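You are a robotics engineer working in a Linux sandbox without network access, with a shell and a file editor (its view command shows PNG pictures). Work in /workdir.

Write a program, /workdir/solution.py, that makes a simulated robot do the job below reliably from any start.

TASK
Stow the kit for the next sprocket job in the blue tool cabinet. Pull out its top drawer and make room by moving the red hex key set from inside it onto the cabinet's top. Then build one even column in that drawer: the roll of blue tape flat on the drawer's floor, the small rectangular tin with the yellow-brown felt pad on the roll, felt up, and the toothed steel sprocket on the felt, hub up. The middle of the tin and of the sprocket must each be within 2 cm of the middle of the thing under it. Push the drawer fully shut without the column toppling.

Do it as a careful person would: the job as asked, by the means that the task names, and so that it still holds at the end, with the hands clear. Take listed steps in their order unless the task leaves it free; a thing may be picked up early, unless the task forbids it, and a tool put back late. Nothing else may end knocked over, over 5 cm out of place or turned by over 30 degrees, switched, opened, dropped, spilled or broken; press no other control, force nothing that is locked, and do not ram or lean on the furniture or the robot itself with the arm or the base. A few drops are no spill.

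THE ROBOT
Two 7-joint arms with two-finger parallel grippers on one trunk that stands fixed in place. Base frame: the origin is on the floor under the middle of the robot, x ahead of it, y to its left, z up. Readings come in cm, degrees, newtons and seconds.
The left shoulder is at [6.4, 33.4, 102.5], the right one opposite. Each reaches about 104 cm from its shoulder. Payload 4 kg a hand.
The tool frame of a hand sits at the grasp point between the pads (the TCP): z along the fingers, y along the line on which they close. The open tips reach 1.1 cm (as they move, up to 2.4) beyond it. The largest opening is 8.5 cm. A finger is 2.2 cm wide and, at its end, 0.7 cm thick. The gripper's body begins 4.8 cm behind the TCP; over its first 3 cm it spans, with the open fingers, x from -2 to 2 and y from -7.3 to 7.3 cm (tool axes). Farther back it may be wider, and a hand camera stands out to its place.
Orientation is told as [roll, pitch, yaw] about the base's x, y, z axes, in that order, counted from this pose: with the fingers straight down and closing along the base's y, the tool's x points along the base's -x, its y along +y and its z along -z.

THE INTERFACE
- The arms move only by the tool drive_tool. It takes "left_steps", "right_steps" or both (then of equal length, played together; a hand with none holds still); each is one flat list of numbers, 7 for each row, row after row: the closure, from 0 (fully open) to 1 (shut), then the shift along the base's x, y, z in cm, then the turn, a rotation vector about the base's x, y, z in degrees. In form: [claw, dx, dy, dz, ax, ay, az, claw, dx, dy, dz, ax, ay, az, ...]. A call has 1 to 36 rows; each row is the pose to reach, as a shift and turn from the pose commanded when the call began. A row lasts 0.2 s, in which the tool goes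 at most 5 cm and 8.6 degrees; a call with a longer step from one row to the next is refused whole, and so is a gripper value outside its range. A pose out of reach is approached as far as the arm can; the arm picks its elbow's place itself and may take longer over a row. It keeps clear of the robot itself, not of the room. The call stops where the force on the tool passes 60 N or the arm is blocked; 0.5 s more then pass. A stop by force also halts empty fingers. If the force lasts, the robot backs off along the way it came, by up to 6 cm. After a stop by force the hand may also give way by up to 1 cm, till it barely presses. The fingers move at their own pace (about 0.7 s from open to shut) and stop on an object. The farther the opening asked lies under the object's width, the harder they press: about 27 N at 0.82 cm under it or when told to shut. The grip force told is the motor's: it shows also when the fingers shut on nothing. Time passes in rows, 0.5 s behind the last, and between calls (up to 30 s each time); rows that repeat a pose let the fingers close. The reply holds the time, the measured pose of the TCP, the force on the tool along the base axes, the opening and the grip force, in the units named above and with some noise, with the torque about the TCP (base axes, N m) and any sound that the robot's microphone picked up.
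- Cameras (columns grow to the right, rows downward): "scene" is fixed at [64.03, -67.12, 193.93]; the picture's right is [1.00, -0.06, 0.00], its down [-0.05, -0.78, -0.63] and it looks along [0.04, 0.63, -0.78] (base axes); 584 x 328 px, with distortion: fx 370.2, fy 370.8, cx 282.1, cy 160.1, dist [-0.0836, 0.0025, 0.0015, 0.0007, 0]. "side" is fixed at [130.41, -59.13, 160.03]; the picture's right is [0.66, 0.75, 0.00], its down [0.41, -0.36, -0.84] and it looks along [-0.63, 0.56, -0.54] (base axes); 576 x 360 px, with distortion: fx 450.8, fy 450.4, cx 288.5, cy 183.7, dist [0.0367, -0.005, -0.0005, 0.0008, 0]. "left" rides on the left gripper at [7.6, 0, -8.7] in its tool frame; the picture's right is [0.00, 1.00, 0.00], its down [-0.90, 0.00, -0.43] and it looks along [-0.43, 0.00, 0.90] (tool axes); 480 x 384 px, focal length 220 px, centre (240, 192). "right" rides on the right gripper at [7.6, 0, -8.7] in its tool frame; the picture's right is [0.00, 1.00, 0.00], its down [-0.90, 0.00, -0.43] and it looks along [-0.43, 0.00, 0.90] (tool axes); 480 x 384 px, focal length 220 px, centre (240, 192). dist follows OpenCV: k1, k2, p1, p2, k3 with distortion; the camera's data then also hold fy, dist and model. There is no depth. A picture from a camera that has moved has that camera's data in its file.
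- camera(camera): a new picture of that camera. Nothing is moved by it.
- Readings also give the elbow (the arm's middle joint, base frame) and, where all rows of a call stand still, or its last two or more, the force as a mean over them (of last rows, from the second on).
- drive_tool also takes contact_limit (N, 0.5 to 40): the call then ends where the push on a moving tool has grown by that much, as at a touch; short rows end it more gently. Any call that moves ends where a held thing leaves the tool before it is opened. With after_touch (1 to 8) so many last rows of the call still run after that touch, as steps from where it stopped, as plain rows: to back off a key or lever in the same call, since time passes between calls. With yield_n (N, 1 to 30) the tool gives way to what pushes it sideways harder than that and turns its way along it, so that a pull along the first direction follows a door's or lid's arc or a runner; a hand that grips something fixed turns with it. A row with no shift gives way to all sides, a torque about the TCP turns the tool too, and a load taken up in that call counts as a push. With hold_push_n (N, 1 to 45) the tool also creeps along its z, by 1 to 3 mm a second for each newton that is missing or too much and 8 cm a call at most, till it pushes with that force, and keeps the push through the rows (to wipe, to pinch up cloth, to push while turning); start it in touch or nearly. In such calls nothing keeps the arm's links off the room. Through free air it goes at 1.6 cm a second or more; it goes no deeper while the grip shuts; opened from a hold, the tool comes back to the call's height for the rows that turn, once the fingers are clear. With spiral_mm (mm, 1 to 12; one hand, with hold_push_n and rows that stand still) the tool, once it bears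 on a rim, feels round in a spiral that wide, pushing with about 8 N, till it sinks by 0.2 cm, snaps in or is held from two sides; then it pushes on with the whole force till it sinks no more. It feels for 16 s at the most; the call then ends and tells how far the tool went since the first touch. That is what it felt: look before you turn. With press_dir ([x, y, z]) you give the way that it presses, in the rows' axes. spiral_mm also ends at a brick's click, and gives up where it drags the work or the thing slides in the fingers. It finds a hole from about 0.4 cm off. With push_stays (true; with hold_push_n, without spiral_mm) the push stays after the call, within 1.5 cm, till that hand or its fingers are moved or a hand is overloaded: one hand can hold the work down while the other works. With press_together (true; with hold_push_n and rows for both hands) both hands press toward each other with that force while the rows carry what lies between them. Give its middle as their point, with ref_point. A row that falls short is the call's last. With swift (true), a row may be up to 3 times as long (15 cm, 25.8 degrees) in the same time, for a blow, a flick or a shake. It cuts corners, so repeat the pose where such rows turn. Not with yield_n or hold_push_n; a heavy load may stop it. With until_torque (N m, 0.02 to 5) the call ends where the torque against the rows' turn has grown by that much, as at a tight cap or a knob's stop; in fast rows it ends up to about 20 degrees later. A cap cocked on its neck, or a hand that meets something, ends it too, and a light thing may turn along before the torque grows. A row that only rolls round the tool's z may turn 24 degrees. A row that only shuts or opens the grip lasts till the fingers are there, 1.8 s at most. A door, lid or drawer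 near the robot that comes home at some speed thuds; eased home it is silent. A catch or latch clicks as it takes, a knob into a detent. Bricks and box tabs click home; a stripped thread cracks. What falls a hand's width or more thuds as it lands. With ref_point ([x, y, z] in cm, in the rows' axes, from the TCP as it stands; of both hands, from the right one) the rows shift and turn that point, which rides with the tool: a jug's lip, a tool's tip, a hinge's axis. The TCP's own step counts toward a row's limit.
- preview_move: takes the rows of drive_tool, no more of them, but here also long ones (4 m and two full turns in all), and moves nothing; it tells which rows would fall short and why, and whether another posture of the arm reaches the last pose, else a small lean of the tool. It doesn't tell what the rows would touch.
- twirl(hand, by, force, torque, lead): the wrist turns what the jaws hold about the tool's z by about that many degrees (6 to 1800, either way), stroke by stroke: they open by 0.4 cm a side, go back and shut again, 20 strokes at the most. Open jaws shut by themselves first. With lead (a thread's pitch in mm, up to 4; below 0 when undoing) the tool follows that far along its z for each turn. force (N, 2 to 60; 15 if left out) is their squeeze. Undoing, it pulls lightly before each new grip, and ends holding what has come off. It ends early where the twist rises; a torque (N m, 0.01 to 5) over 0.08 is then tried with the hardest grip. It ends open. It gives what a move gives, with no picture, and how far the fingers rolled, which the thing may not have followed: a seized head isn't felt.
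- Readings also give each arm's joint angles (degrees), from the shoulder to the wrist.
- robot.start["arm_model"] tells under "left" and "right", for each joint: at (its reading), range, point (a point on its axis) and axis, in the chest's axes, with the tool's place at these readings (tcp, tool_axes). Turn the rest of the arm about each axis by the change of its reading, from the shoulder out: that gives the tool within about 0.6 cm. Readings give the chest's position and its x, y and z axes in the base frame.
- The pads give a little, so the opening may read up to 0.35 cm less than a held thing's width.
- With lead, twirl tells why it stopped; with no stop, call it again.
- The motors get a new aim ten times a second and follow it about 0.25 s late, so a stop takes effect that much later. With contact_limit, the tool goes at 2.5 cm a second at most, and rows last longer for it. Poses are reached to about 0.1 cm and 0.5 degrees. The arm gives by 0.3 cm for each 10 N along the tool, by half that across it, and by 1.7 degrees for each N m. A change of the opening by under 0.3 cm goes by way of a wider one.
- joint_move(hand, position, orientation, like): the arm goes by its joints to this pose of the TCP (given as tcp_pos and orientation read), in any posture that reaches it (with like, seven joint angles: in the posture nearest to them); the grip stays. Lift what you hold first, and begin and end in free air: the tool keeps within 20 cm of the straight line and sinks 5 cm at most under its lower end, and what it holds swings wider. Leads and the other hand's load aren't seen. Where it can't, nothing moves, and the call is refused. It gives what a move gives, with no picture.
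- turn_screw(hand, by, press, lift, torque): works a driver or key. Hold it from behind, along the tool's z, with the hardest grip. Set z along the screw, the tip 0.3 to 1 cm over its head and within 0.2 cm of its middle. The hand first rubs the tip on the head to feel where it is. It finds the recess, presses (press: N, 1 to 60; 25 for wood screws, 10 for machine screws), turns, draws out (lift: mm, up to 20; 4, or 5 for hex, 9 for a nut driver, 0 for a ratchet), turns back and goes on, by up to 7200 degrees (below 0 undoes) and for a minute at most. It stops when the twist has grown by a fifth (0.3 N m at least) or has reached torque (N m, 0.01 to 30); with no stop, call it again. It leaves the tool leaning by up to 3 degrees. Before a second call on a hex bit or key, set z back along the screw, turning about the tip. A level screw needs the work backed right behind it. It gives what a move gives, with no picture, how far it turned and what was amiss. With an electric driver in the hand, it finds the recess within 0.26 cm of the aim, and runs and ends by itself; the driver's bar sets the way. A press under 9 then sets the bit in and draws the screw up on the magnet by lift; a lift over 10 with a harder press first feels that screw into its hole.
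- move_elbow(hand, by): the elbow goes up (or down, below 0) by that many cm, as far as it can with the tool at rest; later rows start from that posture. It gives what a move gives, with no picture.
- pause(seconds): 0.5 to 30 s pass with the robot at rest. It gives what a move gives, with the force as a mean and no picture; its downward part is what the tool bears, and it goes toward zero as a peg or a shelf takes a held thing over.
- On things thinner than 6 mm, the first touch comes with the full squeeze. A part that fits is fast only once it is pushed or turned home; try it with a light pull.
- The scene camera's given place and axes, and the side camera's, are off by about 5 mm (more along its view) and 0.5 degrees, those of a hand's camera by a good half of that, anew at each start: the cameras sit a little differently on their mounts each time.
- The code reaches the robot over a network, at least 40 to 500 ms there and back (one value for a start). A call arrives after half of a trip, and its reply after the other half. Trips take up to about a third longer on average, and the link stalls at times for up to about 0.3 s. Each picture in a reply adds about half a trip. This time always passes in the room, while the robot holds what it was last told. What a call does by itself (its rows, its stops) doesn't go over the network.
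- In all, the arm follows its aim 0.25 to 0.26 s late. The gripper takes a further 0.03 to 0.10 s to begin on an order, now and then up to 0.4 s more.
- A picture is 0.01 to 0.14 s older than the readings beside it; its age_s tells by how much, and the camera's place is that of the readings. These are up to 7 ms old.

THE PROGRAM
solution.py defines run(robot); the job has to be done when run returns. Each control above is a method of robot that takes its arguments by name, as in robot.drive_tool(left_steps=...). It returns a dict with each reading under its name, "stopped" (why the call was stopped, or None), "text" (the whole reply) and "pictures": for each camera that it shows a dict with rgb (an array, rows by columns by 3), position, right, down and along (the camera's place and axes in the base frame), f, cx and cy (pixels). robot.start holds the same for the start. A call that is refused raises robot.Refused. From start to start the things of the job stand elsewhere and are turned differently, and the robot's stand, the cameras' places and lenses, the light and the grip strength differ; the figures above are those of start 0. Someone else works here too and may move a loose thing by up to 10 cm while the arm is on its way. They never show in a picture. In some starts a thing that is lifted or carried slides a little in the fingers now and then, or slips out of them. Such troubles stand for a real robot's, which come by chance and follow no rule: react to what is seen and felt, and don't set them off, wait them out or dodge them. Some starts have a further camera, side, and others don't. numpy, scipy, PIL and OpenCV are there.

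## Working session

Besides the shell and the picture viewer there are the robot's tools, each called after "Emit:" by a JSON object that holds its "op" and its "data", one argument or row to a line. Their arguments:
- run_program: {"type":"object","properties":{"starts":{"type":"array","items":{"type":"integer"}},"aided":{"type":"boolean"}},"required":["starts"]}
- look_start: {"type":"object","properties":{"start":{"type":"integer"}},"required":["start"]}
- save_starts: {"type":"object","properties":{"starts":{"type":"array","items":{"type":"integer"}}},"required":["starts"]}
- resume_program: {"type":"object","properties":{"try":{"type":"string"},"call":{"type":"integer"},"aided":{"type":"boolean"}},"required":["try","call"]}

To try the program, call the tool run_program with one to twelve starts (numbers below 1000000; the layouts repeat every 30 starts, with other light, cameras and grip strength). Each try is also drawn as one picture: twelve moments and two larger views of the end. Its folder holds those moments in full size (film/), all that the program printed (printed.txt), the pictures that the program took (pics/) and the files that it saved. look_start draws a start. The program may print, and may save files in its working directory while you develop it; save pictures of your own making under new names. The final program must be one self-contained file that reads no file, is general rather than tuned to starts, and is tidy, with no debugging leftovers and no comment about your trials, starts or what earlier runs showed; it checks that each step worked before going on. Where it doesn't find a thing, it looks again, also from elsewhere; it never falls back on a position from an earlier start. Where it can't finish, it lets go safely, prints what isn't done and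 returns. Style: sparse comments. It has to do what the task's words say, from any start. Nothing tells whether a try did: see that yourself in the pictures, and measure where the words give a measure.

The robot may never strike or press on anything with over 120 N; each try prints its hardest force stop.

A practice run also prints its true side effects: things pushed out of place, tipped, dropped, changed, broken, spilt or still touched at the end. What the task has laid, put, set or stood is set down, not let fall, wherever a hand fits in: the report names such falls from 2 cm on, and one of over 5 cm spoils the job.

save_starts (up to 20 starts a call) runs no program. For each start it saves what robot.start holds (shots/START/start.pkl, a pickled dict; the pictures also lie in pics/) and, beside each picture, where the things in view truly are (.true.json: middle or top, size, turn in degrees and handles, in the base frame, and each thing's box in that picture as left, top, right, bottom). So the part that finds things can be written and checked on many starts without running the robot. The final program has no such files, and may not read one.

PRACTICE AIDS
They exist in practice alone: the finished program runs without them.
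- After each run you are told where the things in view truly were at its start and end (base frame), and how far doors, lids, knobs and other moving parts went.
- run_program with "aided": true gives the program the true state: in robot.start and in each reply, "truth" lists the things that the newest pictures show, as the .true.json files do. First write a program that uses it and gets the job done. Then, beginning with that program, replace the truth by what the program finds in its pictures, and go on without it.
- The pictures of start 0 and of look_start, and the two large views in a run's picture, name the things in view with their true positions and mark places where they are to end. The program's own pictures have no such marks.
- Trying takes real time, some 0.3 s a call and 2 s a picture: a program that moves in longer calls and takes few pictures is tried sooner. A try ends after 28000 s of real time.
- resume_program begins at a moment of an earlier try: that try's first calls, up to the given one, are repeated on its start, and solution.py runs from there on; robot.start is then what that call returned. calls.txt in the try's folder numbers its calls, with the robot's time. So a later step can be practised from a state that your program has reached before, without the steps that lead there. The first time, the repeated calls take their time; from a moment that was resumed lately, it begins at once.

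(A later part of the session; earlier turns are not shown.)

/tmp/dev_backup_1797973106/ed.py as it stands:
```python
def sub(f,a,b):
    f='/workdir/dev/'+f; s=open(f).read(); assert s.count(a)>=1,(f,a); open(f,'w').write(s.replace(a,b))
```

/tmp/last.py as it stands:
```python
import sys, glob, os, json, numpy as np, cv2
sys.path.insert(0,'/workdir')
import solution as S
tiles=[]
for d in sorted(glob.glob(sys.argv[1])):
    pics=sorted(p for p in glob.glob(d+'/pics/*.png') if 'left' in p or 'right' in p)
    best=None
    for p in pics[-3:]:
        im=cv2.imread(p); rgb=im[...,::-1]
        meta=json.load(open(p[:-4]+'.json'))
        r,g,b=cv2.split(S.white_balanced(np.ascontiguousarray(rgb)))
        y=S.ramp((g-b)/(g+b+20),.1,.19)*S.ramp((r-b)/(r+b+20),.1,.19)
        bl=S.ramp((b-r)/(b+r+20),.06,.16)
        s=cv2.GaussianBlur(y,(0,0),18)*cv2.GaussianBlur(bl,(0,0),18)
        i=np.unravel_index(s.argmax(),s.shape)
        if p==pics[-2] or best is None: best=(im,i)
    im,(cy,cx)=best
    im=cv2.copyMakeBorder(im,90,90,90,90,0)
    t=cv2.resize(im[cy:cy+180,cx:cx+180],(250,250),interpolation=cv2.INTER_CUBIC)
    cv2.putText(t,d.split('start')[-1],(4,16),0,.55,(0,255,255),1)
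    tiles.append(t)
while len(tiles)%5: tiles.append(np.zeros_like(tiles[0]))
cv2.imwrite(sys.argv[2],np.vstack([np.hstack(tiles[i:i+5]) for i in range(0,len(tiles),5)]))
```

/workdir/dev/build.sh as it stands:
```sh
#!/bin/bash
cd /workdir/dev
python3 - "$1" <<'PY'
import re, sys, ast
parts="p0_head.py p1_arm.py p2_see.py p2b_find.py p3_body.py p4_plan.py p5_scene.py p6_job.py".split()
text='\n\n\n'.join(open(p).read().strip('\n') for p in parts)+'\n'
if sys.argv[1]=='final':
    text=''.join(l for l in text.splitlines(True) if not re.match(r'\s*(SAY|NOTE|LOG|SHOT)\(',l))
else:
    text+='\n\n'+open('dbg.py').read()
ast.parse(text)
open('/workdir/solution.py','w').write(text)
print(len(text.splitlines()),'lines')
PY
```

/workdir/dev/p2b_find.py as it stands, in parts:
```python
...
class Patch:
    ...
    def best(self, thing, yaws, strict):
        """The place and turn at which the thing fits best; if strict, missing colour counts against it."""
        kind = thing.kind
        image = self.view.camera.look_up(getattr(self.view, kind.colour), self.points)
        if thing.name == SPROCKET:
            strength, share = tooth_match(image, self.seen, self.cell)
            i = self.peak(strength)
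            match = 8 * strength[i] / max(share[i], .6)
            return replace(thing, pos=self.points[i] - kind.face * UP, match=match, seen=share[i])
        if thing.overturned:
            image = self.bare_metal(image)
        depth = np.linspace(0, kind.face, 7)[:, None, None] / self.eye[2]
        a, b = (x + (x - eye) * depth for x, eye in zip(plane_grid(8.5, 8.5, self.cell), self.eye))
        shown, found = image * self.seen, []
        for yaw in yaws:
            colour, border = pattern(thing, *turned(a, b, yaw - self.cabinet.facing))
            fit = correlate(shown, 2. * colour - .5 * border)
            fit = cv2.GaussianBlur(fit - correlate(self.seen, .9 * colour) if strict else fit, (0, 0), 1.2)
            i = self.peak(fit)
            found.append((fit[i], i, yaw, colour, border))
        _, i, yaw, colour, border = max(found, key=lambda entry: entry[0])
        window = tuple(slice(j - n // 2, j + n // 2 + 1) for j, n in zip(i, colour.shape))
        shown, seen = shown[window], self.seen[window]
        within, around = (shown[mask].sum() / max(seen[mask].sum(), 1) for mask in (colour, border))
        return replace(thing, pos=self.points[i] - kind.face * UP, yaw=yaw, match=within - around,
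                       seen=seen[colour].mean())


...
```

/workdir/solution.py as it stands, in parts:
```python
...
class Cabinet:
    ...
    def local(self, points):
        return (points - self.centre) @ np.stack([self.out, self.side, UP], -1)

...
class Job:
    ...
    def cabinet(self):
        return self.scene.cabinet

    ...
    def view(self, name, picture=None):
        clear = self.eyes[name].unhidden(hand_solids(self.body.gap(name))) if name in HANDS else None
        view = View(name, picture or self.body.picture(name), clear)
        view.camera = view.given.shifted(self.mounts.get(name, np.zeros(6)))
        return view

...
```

```bash
cd /workdir && grep -v "^  " runs/024_start155/log.txt | cut -c1-300 | head -70; grep -n "eye\[2\]\|self.eye" dev/p*.py
```

```text
LOOK 0 | tape [15.1  9.9 96. ] y45 m0.87 s1.00 E0.3 | hex !! [31.5  2.5 85.2] y21 m0.92 s1.00 E0.3 TILT180 | othe [ 4.4  9.3 96. ] y45 m0.00 s0.88 E15.7 
MOVE ('hex key set', False)
TAKE right 1.85 tilt 0.0
LOOK 1 | tape [15.1  9.9 96. ] y45 m0.87 s1.00 E0.3 | hex !! [31.8  2.6 85.2] y21 m0.96 s1.00 E0.1 TILT180 | othe [ 4.4  9.3 96. ] y45 m0.00 s0.88 E15.7 
LOOK 2 | tape [15.1  9.9 96. ] y45 m0.87 s1.00 E0.3 | hex !! [31.9  2.7 85.2] y22 m0.99 s1.00 E0.2 TILT180 | othe [ 4.4  9.3 96. ] y45 m0.00 s0.88 E15.7 
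TROUBLE the hex key set did not arrive (stopped in row 11 (right hand): the held thing left the tool; the commanded pose is now the measured one)
LOOK 3 | tape [15.5  9.9 96. ] y45 m0.84 s0.58 E0.4 | hex !! [33.5 -1.1 85.2] y21 m0.93 s1.00 E0.1 TILT180 | othe [ 4.4  9.3 96. ] y45 m0.00 s0.88 
MOVE ('hex key set', False)
TAKE right 1.83 tilt 0.0
LOOK 4 | tape [15.5  9.9 96. ] y45 m0.84 s0.58 E0.4 | hex !! [33.5 -1.1 85.2] y21 m0.96 s1.00 E0.1 TILT180 | othe [ 4.4  9.3 96. ] y45 m0.00 s0.88 
LOOK 5 | tape [15.5  9.9 96. ] y45 m0.84 s0.58 E0.4 | hex !! [30.6 -2.8 85.2] y21 m0.80 s1.00 E1.8 TILT180 | othe [ 4.4  9.3 96. ] y45 m0.00 s0.88 
GONE
MOVE ('hex key set', False)
TAKE right 1.84 tilt 0.0
LOOK 6 | tape [15.5  9.9 96. ] y45 m0.84 s0.58 E0.4 | hex !! [29.  -3.4 85.2] y21 m0.95 s1.00 E0.1 TILT180 | othe [ 4.4  9.3 96. ] y45 m0.00 s0.88 E15.7 
GONE
MOVE ('hex key set', False)
DRAG Plan(hand='right', posture=array([34.85, 23.62,  0.03, 70.17, -0.02, 86.21, 85.17]), p=array([45.52, -5.35, 90.38]), R=array([[-0.5 ,  0.87, -0.  ],
LOOK 7 | tape [15.5  9.9 96. ] y45 m0.84 s0.58 E0.4 | hex !! [28.9 -3.5 85.2] y21 m0.93 s1.00 E0.1 TILT180 | othe [ 4.4  9.3 96. ] y45 m0.00 s0.88 E15.7 
LOOK 8 | tape [15.5  9.9 96. ] y45 m0.84 s0.58 E0.4 | hex !! [37.9 -2.8 85.2] y21 m0.94 s1.00 E0.1 TILT180 | othe [ 4.4  9.3 96. ] y45 m0.00 s0.88 
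MOVE ('hex key set', False)
TAKE right 1.86 tilt 0.0
LOOK 9 | tape [15.5  9.9 96. ] y45 m0.84 s0.58 E0.4 | hex !! [37.5 -2.7 85.2] y21 m0.95 s1.00 E0.3 TILT180 | othe [ 4.4  9.3 96. ] y45 m0.00 s0.88 
LOOK 10 | tape [15.5  9.9 96. ] y45 m0.84 s0.58 E0.4 | hex !! [37.6 -2.7 85.2] y21 m0.99 s1.00 E0.2 TILT180 | othe [ 4.4  9.3 96. ] y45 m0.00 s0.88 
LOOK 11 | tape [15.5  9.9 96. ] y45 m0.84 s0.58 E0.4 | hex !! [  8.1  14.3 100.7] y21 m0.98 s0.78 E0.4 TILT180 | felt [ 0.2  8.8 96. ] y50 m0.98 s0.83 E0.0 
LOOK 12 | tape [15.5  9.9 96. ] y45 m0.84 s0.58 E0.4 | hex !! [ 6.1 23.  99.5] y21 m0.98 s0.78 E0.4 TILT180 | felt [ 0.2  9.  96. ] y49 m0.97 s0.48 E0.2 
SET True [ 0.01  0.   -0.03]
LOOK 13 | tape [14.9 10.4 96. ] y45 m0.84 s0.85 E0.4 | hex !! [ 5.9 23.  96. ] y21 m0.95 s1.00 E0.4 TILT180 | felt [ 0.2  8.9 96. ] y49 m0.97 s0.93 E0.1 
MOVE ('tape roll', True)
TAKE right 1.91 tilt 0.0
LOOK 14 | tape [15.  10.3 96. ] y45 m0.82 s1.00 E0.3 | hex !! [ 6.7 23.1 96. ] y21 m0.93 s0.57 E0.4 TILT180 | felt [ 0.2  8.8 96. ] y49 m0.98 s0.82 E0.0 
LOOK 15 | tape [15.  10.2 96. ] y45 m0.87 s0.87 E0.2 | hex !! [ 6.7 23.1 96. ] y21 m0.93 s0.57 E0.4 TILT180 | felt [ 0.2  8.8 96. ] y49 m0.98 s0.82 E0.0 
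TROUBLE the tape roll did not arrive (stopped in row 13 (right hand): the held thing left the tool; the commanded pose is now the measured one)
LOOK 16 | hex !! [ 6.7 23.1 96. ] y21 m0.93 s0.57 | felt [ 0.2  8.8 96. ] y49 m0.98 s0.82 E0.0 | tape [28.4  8.7 85.2] y45 m0.83 s0.83 E0.1 
MOVE ('tape roll', True)
DRAG Plan(hand='left', posture=array([ 57.35,  29.55,   0.01,  60.69,  -0.01,  89.75, -77.32]), p=array([ 34.06, -11.01,  90.08]), R=array([[ 0.94,  0.34,  0.  ],
LOOK 17 | hex !! [ 6.7 23.1 96. ] y21 m0.93 s0.57 | felt [ 0.2  8.8 96. ] y49 m0.98 s0.82 E0.0 | tape [28.1  8.8 85.2] y45 m0.76 s1.00 E0.4 
LOOK 18 | hex !! [ 6.7 23.1 96. ] y21 m0.93 s0.57 | felt [ 0.2  8.8 96. ] y49 m0.98 s0.82 E0.0 | tape [37.1  9.5 85.2] y45 m0.76 s1.00 E0.4 
MOVE ('tape roll', True)
TAKE left 1.97 tilt 0.0
LOOK 19 | hex !! [ 6.7 23.1 96. ] y21 m0.93 s0.57 | felt [ 0.2  8.8 96. ] y49 m0.98 s0.82 E0.0 | tape [37.3  9.4 85.2] y45 m0.77 s1.00 E0.2 
LOOK 20 | hex !! [ 6.7 23.1 96. ] y21 m0.93 s0.57 | felt [ 0.2  8.8 96. ] y49 m0.98 s0.82 E0.0 | tape [37.3  9.4 85.2] y45 m0.74 s0.87 E0.2 
LOOK 21 | hex !! [ 6.7 23.1 96. ] y21 m0.93 s0.57 | felt [ 0.2  8.8 96. ] y49 m0.98 s0.82 E0.0 | tape [ 39.2  -4.7 100.7] y45 m0.78 s0.63 E0.4 
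LOOK 22 | hex !! [ 6.7 23.1 96. ] y21 m0.93 s0.57 | felt [ 0.2  8.8 96. ] y49 m0.98 s0.82 E0.0 | tape [40.8  0.  88.7] y45 m0.81 s0.63 E0.5 
SET True [ 0.01 -0.03 -0.04]
LOOK 23 | hex !! [ 6.7 23.1 96. ] y21 m0.93 s0.57 | felt [ 0.2  8.8 96. ] y49 m0.98 s0.82 E0.0 | tape [41.  -0.1 85.2] y45 m0.77 s1.00 E0.1 
MOVE ('felt tin', True)
TAKE right 1.86 tilt 0.0
LOOK 24 | hex !! [ 5.9 22.7 96. ] y20 m0.90 s0.98 E0.5 TILT180 | felt [-0.   8.7 96. ] y49 m0.97 s1.00 E0.2 | tape [41.  -0.1 85.2] y45 m0.77 s1.00 E0.1 | othe [-9.9 15.  96. ] y45 m0.00 s1.00 E0.6 
LOOK 25 | hex !! [ 5.9 22.7 96. ] y20 m0.90 s0.98 E0.5 TILT180 | felt [ 0.1  8.7 96. ] y49 m0.97 s1.00 E0.1 | tape [41.  -0.1 85.2] y45 m0.77 s1.00 E0.1 | othe [-9.9 15.  96. ] y45 m0.00 s1.00 E0.6 
LOOK 26 | hex !! [ 5.9 22.7 96. ] y20 m0.90 s0.98 | felt [ 44.4   3.4 100.7] y49 m0.96 s0.99 E0.2 | tape [41.  -0.1 85.2] y45 m0.93 s0.79 E0.1 | othe [-9.9 15.  96. ] y45 m0.00 s1.00 
LOOK 27 | hex !! [ 5.9 22.7 96. ] y20 m0.90 s0.98 | felt [41.  -0.1 91.2] y49 m0.97 s0.99 E0.3 | tape [41.  -0.1 85.2] y45 m0.93 s0.79 E0.1 | othe [-9.9 15.  96. ] y45 m0.00 s1.00 
SET True [0.03 0.01 0.05]
LOOK 28 | hex !! [ 5.9 22.7 96. ] y20 m0.90 s0.98 | felt [41.  -0.1 87.7] y49 m0.96 s1.00 E0.2 | tape [40.9 -0.2 85.2] y45 m0.91 s0.45 E0.3 | othe [-9.9 15.  96. ] y45 m0.00 s1.00 
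MOVE ('sprocket', True)
LOOK 29 | hex !! [ 5.9 22.7 96. ] y20 m0.90 s0.98 E0.5 TILT180 | felt [41.  -0.1 87.7] y49 m0.96 s1.00 E0.2 | tape [40.9 -0.2 85.2] y45 m0.91 s0.45 E0.3 | spro [ 14.7 -28.2  96. ] y45 m0.98 s1.00 E0.4 | othe [-10.2  15.5  96. ] y45 m0.00 s1.00 E0.2 
MOVE ('sprocket', True)
TAKE right 1.23 tilt 25.0
LOOK 30 | hex !! [ 5.9 22.7 96. ] y20 m0.90 s0.98 | felt [41.  -0.1 87.7] y49 m0.96 s1.00 E0.2 | tape [40.9 -0.2 85.2] y45 m0.91 s0.45 E0.3 | spro [ 14.7 -28.7  96. ] y45 m1.39 s1.00 E0.2 | othe [-10.2  15.5  96. ] y45 m0.00 s1.00 
LOOK 31 | hex !! [ 5.9 22.7 96. ] y20 m0.90 s0.98 | felt [41.  -0.1 87.7] y49 m0.96 s1.00 E0.2 | tape [40.9 -0.2 85.2] y45 m0.91 s0.45 E0.3 | spro [ 14.8 -28.7  96. ] y45 m1.77 s1.00 E0.2 | othe [-10.2  15.5  96. ] y45 m0.00 s1.00 
LOOK 32 | hex !! [ 5.9 22.7 96. ] y20 m0.90 s0.98 | felt [41.  -0.2 87.7] y49 m0.96 s0.90 E0.2 | tape [40.9 -0.2 85.2] y45 m0.91 s0.45 E0.3 | spro [ 43.2   8.6 100.7] y45 m1.11 s0.59 E0.2 | othe [-10.2  15.5  96. ] y45 m0.00 s1.00 
LOOK 33 | hex !! [ 5.9 22.7 96. ] y20 m0.90 s0.98 | felt [41.  -0.2 87.7] y49 m0.96 s0.90 E0.2 | tape [40.9 -0.2 85.2] y45 m0.91 s0.45 E0.3 | spro [41.  -0.2 93.1] y45 m0.85 s0.59 E0.2 | othe [-10.2  15.5  96. ] y45 m0.00 s1.00 
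SET True [ 0.05 -0.01  0.04]
LOOK 34 | hex !! [ 5.9 22.7 96. ] y20 m0.90 s0.98 | felt [41.  -0.2 87.7] y49 m0.96 s0.90 E0.2 | tape [40.9 -0.2 85.2] y45 m0.91 s0.45 E0.3 | spro [40.9 -0.2 89.6] y45 m0.71 s1.00 E0.3 | othe [-10.2  15.5  96. ] y45 m0.00 s1.00 
LOOK 35 | hex !! [ 5.9 22.7 96. ] y20 m0.90 s0.98 | felt [41.  -0.2 87.7] y49 m0.96 s0.90 E0.2 | tape [40.9 -0.2 85.2] y45 m0.91 s0.45 E0.3 | spro [40.9 -0.2 89.6] y45 m0.71 s1.00 E0.3 | othe [-10.2  15.5  96. ] y45 m0.00 s1.00 
shut True 0.06352485596856568
dev/p2b_find.py:70:        self.eye = cabinet.local(view.camera.position) - cabinet.local(middle)
dev/p2b_find.py:73:        return np.hypot(*self.eye[:2]) / max(self.eye[2], .1)
dev/p2b_find.py:95:        depth = np.linspace(0, kind.face, 7)[:, None, None] / self.eye[2]
dev/p2b_find.py:96:        a, b = (x + (x - eye) * depth for x, eye in zip(plane_grid(8.5, 8.5, self.cell), self.eye))
dev/p2b_find.py:143:        u, v, _ = cabinet.local(eye + (patch.points - eye) * (eye[2] - z) / patch.eye[2]).transpose(2, 0, 1)
dev/p2b_find.py:145:    steep = flat_distance(patch.points, eye) < 1.1 * patch.eye[2]
dev/p6_job.py:9:        self.eyes, self.mounts = dict(self.given_eyes), {}
dev/p6_job.py:60:        clear = self.eyes[name].unhidden(hand_solids(self.body.gap(name))) if name in HANDS else None
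dev/p6_job.py:76:            plan = plan_look(self.arms, {hand: self.eyes[hand] for hand in allowed}, self.cabinet,
dev/p6_job.py:116:        self.eyes = {hand: eye.shifted(self.mounts[hand]) for hand, eye in self.given_eyes.items()}
dev/p6_job.py:385:            self.carry(hand, plan_peek(trial, self.eyes[hand], self.eyes[hand].unhidden(hidden), plan), plan.R, True)
```

```bash
cd /workdir/dev && python3 - <<'E'
from ed import sub
sub('p2b_find.py','''        self.eye = cabinet.local(view.camera.position) - cabinet.local(middle)
''','''        self.eye = cabinet.local(view.camera.position) - cabinet.local(middle)
        self.eye[2] = max(self.eye[2], .1)
''')
sub('p2b_find.py','np.hypot(*self.eye[:2]) / max(self.eye[2], .1)','np.hypot(*self.eye[:2]) / self.eye[2]')
sub('p2b_find.py','seen=seen[colour].mean())','seen=seen[colour].sum() / max(colour.sum(), 1))')
E
./build.sh final; cp ../solution.py final_v4.py; mkdir -p v4; cp p*.py v4/; cd ..; python3 /tmp/lint.py; awk 'length>120' solution.py; grep -n "SAY\|NOTE\|LOG\|SHOT\|truth\|pickle" solution.py; diff dev/final_v3.py solution.py; rm -rf __pycache__
```

```text
1623 lines
attr never read red
148c148
<     upset: bool = False  # the key set on its side, the tin or the sprocket upside down
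---
>     roll: int = 0        # 90 on its side, 180 upside down
152c152
<         return (UPSET if self.upset else KINDS)[self.name]
---
>         return ROLLED.get((self.name, self.roll), KINDS[self.name])
156c156
<         return self.upset and self.name in COLUMN
---
>         return self.roll > 0 and self.name in COLUMN
185,187c185,187
< UPSET = {TIN: replace(KINDS[TIN], colour='light', face=1.9),
<          SPROCKET: replace(KINDS[SPROCKET], face=2.4, grip=7.7, gap=MAX_GAP),
<          KEYS: replace(KINDS[KEYS], height=3.6, half=(5.25, 1.4), face=3.6, grip=2.8, tips=1.)}
---
> ROLLED = {(TIN, 180): replace(KINDS[TIN], colour='light', face=1.9),
>           (SPROCKET, 180): replace(KINDS[SPROCKET], face=2.4, grip=7.7, gap=MAX_GAP),
>           (KEYS, 90): replace(KINDS[KEYS], height=3.6, half=(5.25, 1.4), face=3.6, grip=2.8, tips=1.)}
550c550
<         half = thing.kind.half if thing.upset else FELT_HALF
---
>         half = thing.kind.half if thing.roll else FELT_HALF
552c552
<         border = outside.min(0) if thing.upset else outside[0]
---
>         border = outside.min(0) if thing.roll else outside[0]
555c555
<     if thing.upset:
---
>     if thing.roll == 90:
559c559,562
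<     return plates.any(0) & ~between, (outside > .1) & (outside < 1.1) | (b[0] < .7) & (a[0] < 2.5)
---
>     sides, border = plates.any(0) & ~between, (outside > .1) & (outside < 1.1)
>     if thing.roll:
>         return sides | between & (a[0] < 2.3), border | (b[0] < .7) & (np.abs(a[0] - 4.4) < .7)
>     return sides, border | (b[0] < .7) & (a[0] < 2.5)
592a596
>         self.eye[2] = max(self.eye[2], .1)
595c599
<         return np.hypot(*self.eye[:2]) / max(self.eye[2], .1)
---
>         return np.hypot(*self.eye[:2]) / self.eye[2]
631c635
<                        seen=seen[colour].mean())
---
>                        seen=seen[colour].sum() / max(colour.sum(), 1))
653,654c657,659
<     upset = search(Thing(name, middle, upset=True))
<     if name == TIN and min(upset.match, upset.seen) < .8:
---
>     rolled = max((search(Thing(name, middle, roll=roll)) for roll in ((90, 180) if name == KEYS else (180,))),
>                  key=lambda thing: thing.match)
>     if name == TIN and min(rolled.match, rolled.seen) < .8:
656c661
<     return upset if name == SPROCKET or upset.match > upright.match + .1 else upright
---
>     return rolled if name == SPROCKET or rolled.match > upright.match + .1 else upright
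1005c1010
<         flipped = replace(thing, upset=not thing.upset, yaw=2 * azimuth(toward[j]) - thing.yaw - spin[j])
---
>         flipped = replace(thing, roll=180 - thing.roll, yaw=2 * azimuth(toward[j]) - thing.yaw - spin[j])
1148c1153
<             if found.match > PLAIN_MATCH and found.seen > .3:
---
>             if found.match > PLAIN_MATCH and found.seen > .3 and (name == held or abs(found.yaw - thing.yaw) < 10):
1366c1371
<         return near and abs(thing.pos[2] - spot[2]) < .5 and not thing.upset and thing.name not in self.unsettled
---
>         return near and abs(thing.pos[2] - spot[2]) < .5 and not thing.roll and thing.name not in self.unsettled
1424c1429
<         if now and now.upset == thing.upset:
---
>         if now and now.roll == thing.roll:
1521c1526
<         other, flipped = plan.taker, replace(self.held(), upset=not self.held().upset)
---
>         other, flipped = plan.taker, replace(self.held(), roll=180 - self.held().roll)
```

Emit:
{"op": "run_program", "data": {
  "starts": [160,161,162,163,164,165,166,167,168,169]
}}

```text
start 160: the program ran to its end; ended at 379 s after 144 calls; force stops 0; side effects: none; picture: runs/025_start160/film.png
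truly, at the start (base frame, cm): top tool cabinet drawer middle [60.2, -17.8, 87.2], slid to 0.0 (shut 0.0, open 37.5); tool cabinet top top [67.2, -24.7, 96.0], turned -135.0 degrees; masking tape middle [47.1, -41.0, 97.2], turned -109.0 degrees; oiled felt pad middle [71.9, -13.8, 96.9], turned -13.0 degrees; timing sprocket middle [70.1, 3.1, 97.2], turned 150.0 degrees
truly, at the end (base frame, cm): top tool cabinet drawer middle [60.2, -17.8, 87.2], slid to -0.0 (shut 0.0, open 37.5); hex key set middle [49.3, -25.5, 97.4], turned 179.0 degrees; tool cabinet top top [67.2, -24.7, 96.0], turned -135.0 degrees; masking tape middle [61.0, -24.0, 86.5], turned -110.0 degrees; oiled felt pad middle [61.1, -24.1, 88.7], turned -13.0 degrees; timing sprocket middle [61.1, -24.1, 90.8], turned 170.0 degrees
truly, parts that move: top tool cabinet drawer slides from 0 (shut) to 375 (open) mm: 0 at the start, 0 to 359.3 on the way, -0 at the end; second tool cabinet drawer slides from 0 (shut) to 375 (open) mm: 0 at the start, 0 to 0 on the way, 0 at the end; third tool cabinet drawer slides from 0 (shut) to 375 (open) mm: 0 at the start, 0 to 0 on the way, 0 at the end; fourth tool cabinet drawer slides from 0 (shut) to 375 (open) mm: 0 at the start, 0 to 0 on the way, 0 at the end

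start 161: the program ran to its end; ended at 372 s after 148 calls; force stops 0; side effects: none; picture: runs/025_start161/film.png
truly, at the start (base frame, cm): top tool cabinet drawer middle [53.1, -17.8, 87.2], slid to 0.0 (shut 0.0, open 37.5); tool cabinet top top [60.1, -24.7, 96.0], turned -135.0 degrees; masking tape middle [40.7, -35.1, 97.2], turned -106.0 degrees; oiled felt pad middle [60.2, -41.9, 96.9], turned -13.0 degrees; timing sprocket middle [62.6, -5.2, 97.2], turned 84.0 degrees; socket middle [59.1, -54.9, 97.4], turned -135.0 degrees; second tool cabinet drawer middle [53.1, -17.8, 77.9], slid to 0.0 (shut 0.0, open 37.5)
truly, at the end (base frame, cm): top tool cabinet drawer middle [53.1, -17.8, 87.2], slid to -0.0 (shut 0.0, open 37.5); hex key set middle [49.4, -18.7, 97.4], turned -137.0 degrees; tool cabinet top top [60.1, -24.7, 96.0], turned -135.0 degrees; masking tape middle [55.7, -20.7, 86.5], turned -111.0 degrees; oiled felt pad middle [55.3, -20.6, 88.7], turned -13.0 degrees; timing sprocket middle [55.4, -20.5, 90.8], turned 84.0 degrees
truly, parts that move: top tool cabinet drawer slides from 0 (shut) to 375 (open) mm: 0 at the start, 0 to 330.6 on the way, -0 at the end; second tool cabinet drawer slides from 0 (shut) to 375 (open) mm: 0 at the start, 0 to 0 on the way, 0 at the end; third tool cabinet drawer slides from 0 (shut) to 375 (open) mm: 0 at the start, 0 to 0 on the way, 0 at the end; fourth tool cabinet drawer slides from 0 (shut) to 375 (open) mm: 0 at the start, 0 to 0 on the way, 0 at the end

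start 162: the program ran to its end; ended at 371 s after 153 calls; force stops 0; side effects: none; picture: runs/025_start162/film.png
truly, at the start (base frame, cm): top tool cabinet drawer middle [56.7, -21.3, 87.2], slid to 0.0 (shut 0.0, open 37.5); tool cabinet top top [63.6, -28.3, 96.0], turned -135.0 degrees; masking tape middle [48.4, -41.8, 97.2], turned 20.0 degrees; oiled felt pad middle [65.8, -45.4, 96.9], turned 69.0 degrees; timing sprocket middle [81.9, -8.3, 97.2], turned -166.0 degrees; socket middle [60.2, -55.9, 97.4], turned -135.0 degrees; second tool cabinet drawer middle [56.7, -21.3, 77.9], slid to 0.0 (shut 0.0, open 37.5)
truly, at the end (base frame, cm): top tool cabinet drawer middle [56.7, -21.3, 87.2], slid to -0.0 (shut 0.0, open 37.5); hex key set middle [50.1, -24.6, 97.4], turned -168.0 degrees; tool cabinet top top [63.6, -28.3, 96.0], turned -135.0 degrees; masking tape middle [60.4, -24.9, 86.5], turned 20.0 degrees; oiled felt pad middle [60.1, -25.3, 88.7], turned 69.0 degrees; timing sprocket middle [60.0, -25.3, 90.8], turned 174.0 degrees
truly, parts that move: top tool cabinet drawer slides from 0 (shut) to 375 (open) mm: 0 at the start, 0 to 360.5 on the way, -0 at the end; second tool cabinet drawer slides from 0 (shut) to 375 (open) mm: 0 at the start, 0 to 0 on the way, 0 at the end; third tool cabinet drawer slides from 0 (shut) to 375 (open) mm: 0 at the start, 0 to 0 on the way, 0 at the end; fourth tool cabinet drawer slides from 0 (shut) to 375 (open) mm: 0 at the start, 0 to 0 on the way, 0 at the end
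Trying again: the hex key set did not arrive (stopped in row 27 (right hand): the held thing left the tool; the commanded pose is now the measured one).

start 163: the program ran to its end; ended at 359 s after 143 calls; force stops 0; side effects: none; picture: runs/025_start163/film.png
truly, at the start (base frame, cm): top tool cabinet drawer middle [53.1, -17.8, 87.2], slid to 0.0 (shut 0.0, open 37.5); tool cabinet top top [60.1, -24.7, 96.0], turned -135.0 degrees; masking tape middle [44.0, -40.2, 97.2], turned -146.0 degrees; oiled felt pad middle [76.5, -25.2, 96.9], turned -56.0 degrees; timing sprocket middle [67.8, -17.3, 97.2], turned 45.0 degrees; socket middle [57.8, -41.2, 97.4], turned -135.0 degrees; second tool cabinet drawer middle [53.1, -17.8, 77.9], slid to 0.0 (shut 0.0, open 37.5)
truly, at the end (base frame, cm): top tool cabinet drawer middle [53.1, -17.8, 87.2], slid to -0.0 (shut 0.0, open 37.5); hex key set middle [52.0, -16.0, 97.4], turned -141.0 degrees; tool cabinet top top [60.1, -24.7, 96.0], turned -135.0 degrees; masking tape middle [55.9, -20.4, 86.5], turned -146.0 degrees; oiled felt pad middle [55.9, -20.4, 88.7], turned -16.0 degrees; timing sprocket middle [56.0, -20.4, 90.8], turned 38.0 degrees
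truly, parts that move: top tool cabinet drawer slides from 0 (shut) to 375 (open) mm: 0 at the start, 0 to 330.4 on the way, -0 at the end; second tool cabinet drawer slides from 0 (shut) to 375 (open) mm: 0 at the start, 0 to 0 on the way, 0 at the end; third tool cabinet drawer slides from 0 (shut) to 375 (open) mm: 0 at the start, 0 to 0 on the way, 0 at the end; fourth tool cabinet drawer slides from 0 (shut) to 375 (open) mm: 0 at the start, 0 to 0 on the way, 0 at the end

start 164: the program ran to its end; ended at 332 s after 132 calls; force stops 0; side effects: none; picture: runs/025_start164/film.png
truly, at the start (base frame, cm): top tool cabinet drawer middle [56.7, -28.4, 87.2], slid to 0.0 (shut 0.0, open 37.5); tool cabinet top top [63.6, -35.3, 96.0], turned -135.0 degrees; masking tape middle [48.7, -57.9, 97.2], turned -92.0 degrees; oiled felt pad middle [64.1, -43.6, 96.9], turned -16.0 degrees; timing sprocket middle [68.3, -22.2, 97.2], turned 157.0 degrees; socket middle [59.6, -53.5, 97.4], turned -135.0 degrees; second tool cabinet drawer middle [56.7, -28.4, 77.9], slid to 0.0 (shut 0.0, open 37.5)
truly, at the end (base frame, cm): top tool cabinet drawer middle [56.7, -28.4, 87.2], slid to -0.0 (shut 0.0, open 37.5); hex key set middle [53.0, -29.1, 97.4], turned 50.0 degrees; tool cabinet top top [63.6, -35.3, 96.0], turned -135.0 degrees; masking tape middle [64.5, -27.8, 86.5], turned -92.0 degrees; oiled felt pad middle [64.5, -27.9, 88.7], turned -16.0 degrees; timing sprocket middle [64.5, -28.0, 90.8], turned 157.0 degrees
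truly, parts that move: top tool cabinet drawer slides from 0 (shut) to 375 (open) mm: 0 at the start, 0 to 359.1 on the way, -0 at the end; second tool cabinet drawer slides from 0 (shut) to 375 (open) mm: 0 at the start, 0 to 0 on the way, 0 at the end; third tool cabinet drawer slides from 0 (shut) to 375 (open) mm: 0 at the start, 0 to 0 on the way, 0 at the end; fourth tool cabinet drawer slides from 0 (shut) to 375 (open) mm: 0 at the start, 0 to 0 on the way, 0 at the end

start 165: the program ran to its end; ended at 538 s after 217 calls; force stops 0; side effects: none; picture: runs/025_start165/film.png
truly, at the start (base frame, cm): top tool cabinet drawer middle [60.2, -17.8, 87.2], slid to 0.0 (shut 0.0, open 37.5); tool cabinet top top [67.2, -24.7, 96.0], turned -135.0 degrees; masking tape middle [44.3, -37.0, 97.2], turned -30.0 degrees; oiled felt pad middle [61.7, -36.8, 96.9], turned -54.0 degrees; timing sprocket middle [67.2, -0.2, 97.2], turned -136.0 degrees; socket middle [55.9, -50.2, 97.4], turned -135.0 degrees
truly, at the end (base frame, cm): top tool cabinet drawer middle [60.2, -17.8, 87.2], slid to -0.0 (shut 0.0, open 37.5); hex key set middle [53.9, -21.1, 97.4], turned 157.0 degrees; tool cabinet top top [67.2, -24.7, 96.0], turned -135.0 degrees; masking tape middle [60.9, -24.0, 86.5], turned -31.0 degrees; oiled felt pad middle [60.7, -23.9, 88.7], turned -12.0 degrees; timing sprocket middle [60.6, -23.9, 90.8], turned -123.0 degrees
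truly, parts that move: top tool cabinet drawer slides from 0 (shut) to 375 (open) mm: 0 at the start, 0 to 357.9 on the way, -0 at the end; second tool cabinet drawer slides from 0 (shut) to 375 (open) mm: 0 at the start, 0 to 0 on the way, 0 at the end; third tool cabinet drawer slides from 0 (shut) to 375 (open) mm: 0 at the start, 0 to 0 on the way, 0 at the end; fourth tool cabinet drawer slides from 0 (shut) to 375 (open) mm: 0 at the start, 0 to 0 on the way, 0 at the end
Trying again: the felt tin did not arrive (stopped in row 16 (right hand): the held thing left the tool; the commanded pose is now the measured one).
Trying again: the sprocket did not arrive (stopped in row 5 (left hand): the held thing left the tool; the commanded pose is now the measured one).
Trying again: the sprocket did not arrive (stopped in row 5 (left hand): the held thing left the tool; the commanded pose is now the measured one).
Trying again: the sprocket did not arrive (stopped in row 5 (left hand): the held thing left the tool; the commanded pose is now the measured one).

start 166: the program ran to its end; ended at 373 s after 154 calls; force stops 0; side effects: none; picture: runs/025_start166/film.png
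truly, at the start (base frame, cm): top tool cabinet drawer middle [56.7, -28.4, 87.2], slid to 0.0 (shut 0.0, open 37.5); tool cabinet top top [63.6, -35.3, 96.0], turned -135.0 degrees; masking tape middle [57.7, -51.0, 97.2], turned 52.0 degrees; oiled felt pad middle [37.6, -44.9, 96.9], turned -156.0 degrees; timing sprocket middle [61.7, -26.6, 97.2], turned 134.0 degrees; socket middle [48.1, -65.0, 97.4], turned -135.0 degrees
truly, at the end (base frame, cm): top tool cabinet drawer middle [56.7, -28.4, 87.2], slid to -0.0 (shut 0.0, open 37.5); hex key set middle [49.1, -33.2, 97.4], turned 65.0 degrees; tool cabinet top top [63.6, -35.3, 96.0], turned -135.0 degrees; masking tape middle [64.6, -27.4, 86.5], turned 58.0 degrees; oiled felt pad middle [64.6, -27.4, 88.7], turned -156.0 degrees; timing sprocket middle [64.5, -27.2, 90.8], turned 142.0 degrees
truly, parts that move: top tool cabinet drawer slides from 0 (shut) to 375 (open) mm: 0 at the start, 0 to 356.2 on the way, -0 at the end; second tool cabinet drawer slides from 0 (shut) to 375 (open) mm: 0 at the start, 0 to 0 on the way, 0 at the end; third tool cabinet drawer slides from 0 (shut) to 375 (open) mm: 0 at the start, 0 to 0 on the way, 0 at the end; fourth tool cabinet drawer slides from 0 (shut) to 375 (open) mm: 0 at the start, 0 to 0 on the way, 0 at the end
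Trying again: the tape roll did not arrive (stopped in row 10 (right hand): the held thing left the tool; the commanded pose is now the measured one).

start 167: the program ran to its end; ended at 358 s after 142 calls; force stops 0; side effects: none; picture: runs/025_start167/film.png
truly, at the start (base frame, cm): top tool cabinet drawer middle [56.7, -21.3, 87.2], slid to 0.0 (shut 0.0, open 37.5); tool cabinet top top [63.6, -28.3, 96.0], turned -135.0 degrees; masking tape middle [44.3, -39.8, 97.2], turned -35.0 degrees; oiled felt pad middle [56.2, -17.7, 96.9], turned -174.0 degrees; timing sprocket middle [74.0, -15.3, 97.2], turned -105.0 degrees; socket middle [58.2, -47.9, 97.4], turned -135.0 degrees; second tool cabinet drawer middle [56.7, -21.3, 77.9], slid to 0.0 (shut 0.0, open 37.5)
truly, at the end (base frame, cm): top tool cabinet drawer middle [56.7, -21.3, 87.2], slid to -0.0 (shut 0.0, open 37.5); hex key set middle [60.0, -34.6, 97.4], turned 1.0 degrees; tool cabinet top top [63.6, -28.3, 96.0], turned -135.0 degrees; masking tape middle [60.3, -25.0, 86.5], turned -34.0 degrees; oiled felt pad middle [60.4, -25.1, 88.7], turned -174.0 degrees; timing sprocket middle [60.4, -25.0, 90.8], turned -112.0 degrees
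truly, parts that move: top tool cabinet drawer slides from 0 (shut) to 375 (open) mm: 0 at the start, 0 to 358.8 on the way, -0 at the end; second tool cabinet drawer slides from 0 (shut) to 375 (open) mm: 0 at the start, 0 to 0 on the way, 0 at the end; third tool cabinet drawer slides from 0 (shut) to 375 (open) mm: 0 at the start, 0 to 0 on the way, 0 at the end; fourth tool cabinet drawer slides from 0 (shut) to 375 (open) mm: 0 at the start, 0 to 0 on the way, 0 at the end

start 168: the program ran to its end; ended at 348 s after 142 calls; force stops 0; side effects: none; picture: runs/025_start168/film.png
truly, at the start (base frame, cm): top tool cabinet drawer middle [56.7, -21.3, 87.2], slid to 0.0 (shut 0.0, open 37.5); tool cabinet top top [63.6, -28.3, 96.0], turned -135.0 degrees; masking tape middle [67.8, -45.3, 97.2], turned 134.0 degrees; oiled felt pad middle [76.8, -14.4, 96.9], turned -14.0 degrees; timing sprocket middle [57.1, -12.9, 97.2], turned 9.0 degrees; socket middle [58.7, -54.4, 97.4], turned -135.0 degrees
truly, at the end (base frame, cm): top tool cabinet drawer middle [56.7, -21.3, 87.2], slid to -0.0 (shut 0.0, open 37.5); hex key set middle [44.4, -30.4, 97.4], turned 11.0 degrees; tool cabinet top top [63.6, -28.3, 96.0], turned -135.0 degrees; masking tape middle [60.0, -24.7, 86.5], turned 136.0 degrees; oiled felt pad middle [60.1, -24.7, 88.7], turned -14.0 degrees; timing sprocket middle [60.1, -24.8, 90.8], turned 9.0 degrees
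truly, parts that move: top tool cabinet drawer slides from 0 (shut) to 375 (open) mm: 0 at the start, 0 to 357.7 on the way, -0 at the end; second tool cabinet drawer slides from 0 (shut) to 375 (open) mm: 0 at the start, 0 to 0 on the way, 0 at the end; third tool cabinet drawer slides from 0 (shut) to 375 (open) mm: 0 at the start, 0 to 0 on the way, 0 at the end; fourth tool cabinet drawer slides from 0 (shut) to 375 (open) mm: 0 at the start, 0 to 0 on the way, 0 at the end

start 169: the program ran to its end; ended at 356 s after 142 calls; force stops 0; side effects: none; picture: runs/025_start169/film.png
truly, at the start (base frame, cm): top tool cabinet drawer middle [53.1, -17.8, 87.2], slid to 0.0 (shut 0.0, open 37.5); tool cabinet top top [60.1, -24.7, 96.0], turned -135.0 degrees; masking tape middle [59.7, -28.0, 97.2], turned 118.0 degrees; oiled felt pad middle [38.7, -32.9, 96.9], turned 35.0 degrees; timing sprocket middle [68.2, -3.7, 97.2], turned 36.0 degrees; socket middle [48.0, -51.0, 97.4], turned -135.0 degrees
truly, at the end (base frame, cm): top tool cabinet drawer middle [53.1, -17.8, 87.2], slid to -0.0 (shut 0.0, open 37.5); hex key set middle [52.3, -15.5, 97.4], turned -177.0 degrees; tool cabinet top top [60.1, -24.7, 96.0], turned -135.0 degrees; masking tape middle [55.8, -19.5, 86.5], turned 120.0 degrees; oiled felt pad middle [56.1, -19.2, 88.7], turned 32.0 degrees; timing sprocket middle [56.1, -19.1, 90.8], turned 35.0 degrees
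truly, parts that move: top tool cabinet drawer slides from 0 (shut) to 375 (open) mm: 0 at the start, 0 to 329.8 on the way, -0 at the end; second tool cabinet drawer slides from 0 (shut) to 375 (open) mm: 0 at the start, 0 to 0 on the way, 0 at the end; third tool cabinet drawer slides from 0 (shut) to 375 (open) mm: 0 at the start, 0 to 0 on the way, 0 at the end; fourth tool cabinet drawer slides from 0 (shut) to 375 (open) mm: 0 at the start, 0 to 0 on the way, 0 at the end
```

```bash
cd /workdir && python3 /tmp/last.py 'runs/025_*' /tmp/out025.png; rm -rf __pycache__; python3 - <<'E'
import cv2,glob,numpy as np
ps=sorted(glob.glob('runs/025_start165/pics/*.png'))
ps=[p for p in ps if int(p.split('/')[-1][:3])>=112][-25:]
tiles=[]
for p in ps:
    im=cv2.resize(cv2.imread(p),(320,256),interpolation=cv2.INTER_AREA)
    cv2.putText(im,p.split('/')[-1][:-4],(4,16),0,.55,(0,255,255),1)
    tiles.append(im)
while len(tiles)%5: tiles.append(np.zeros_like(tiles[0]))
cv2.imwrite('/tmp/m165.png',np.vstack([np.hstack(tiles[i:i+5]) for i in range(0,len(tiles),5)]))
E
```

```text
(no output)
```

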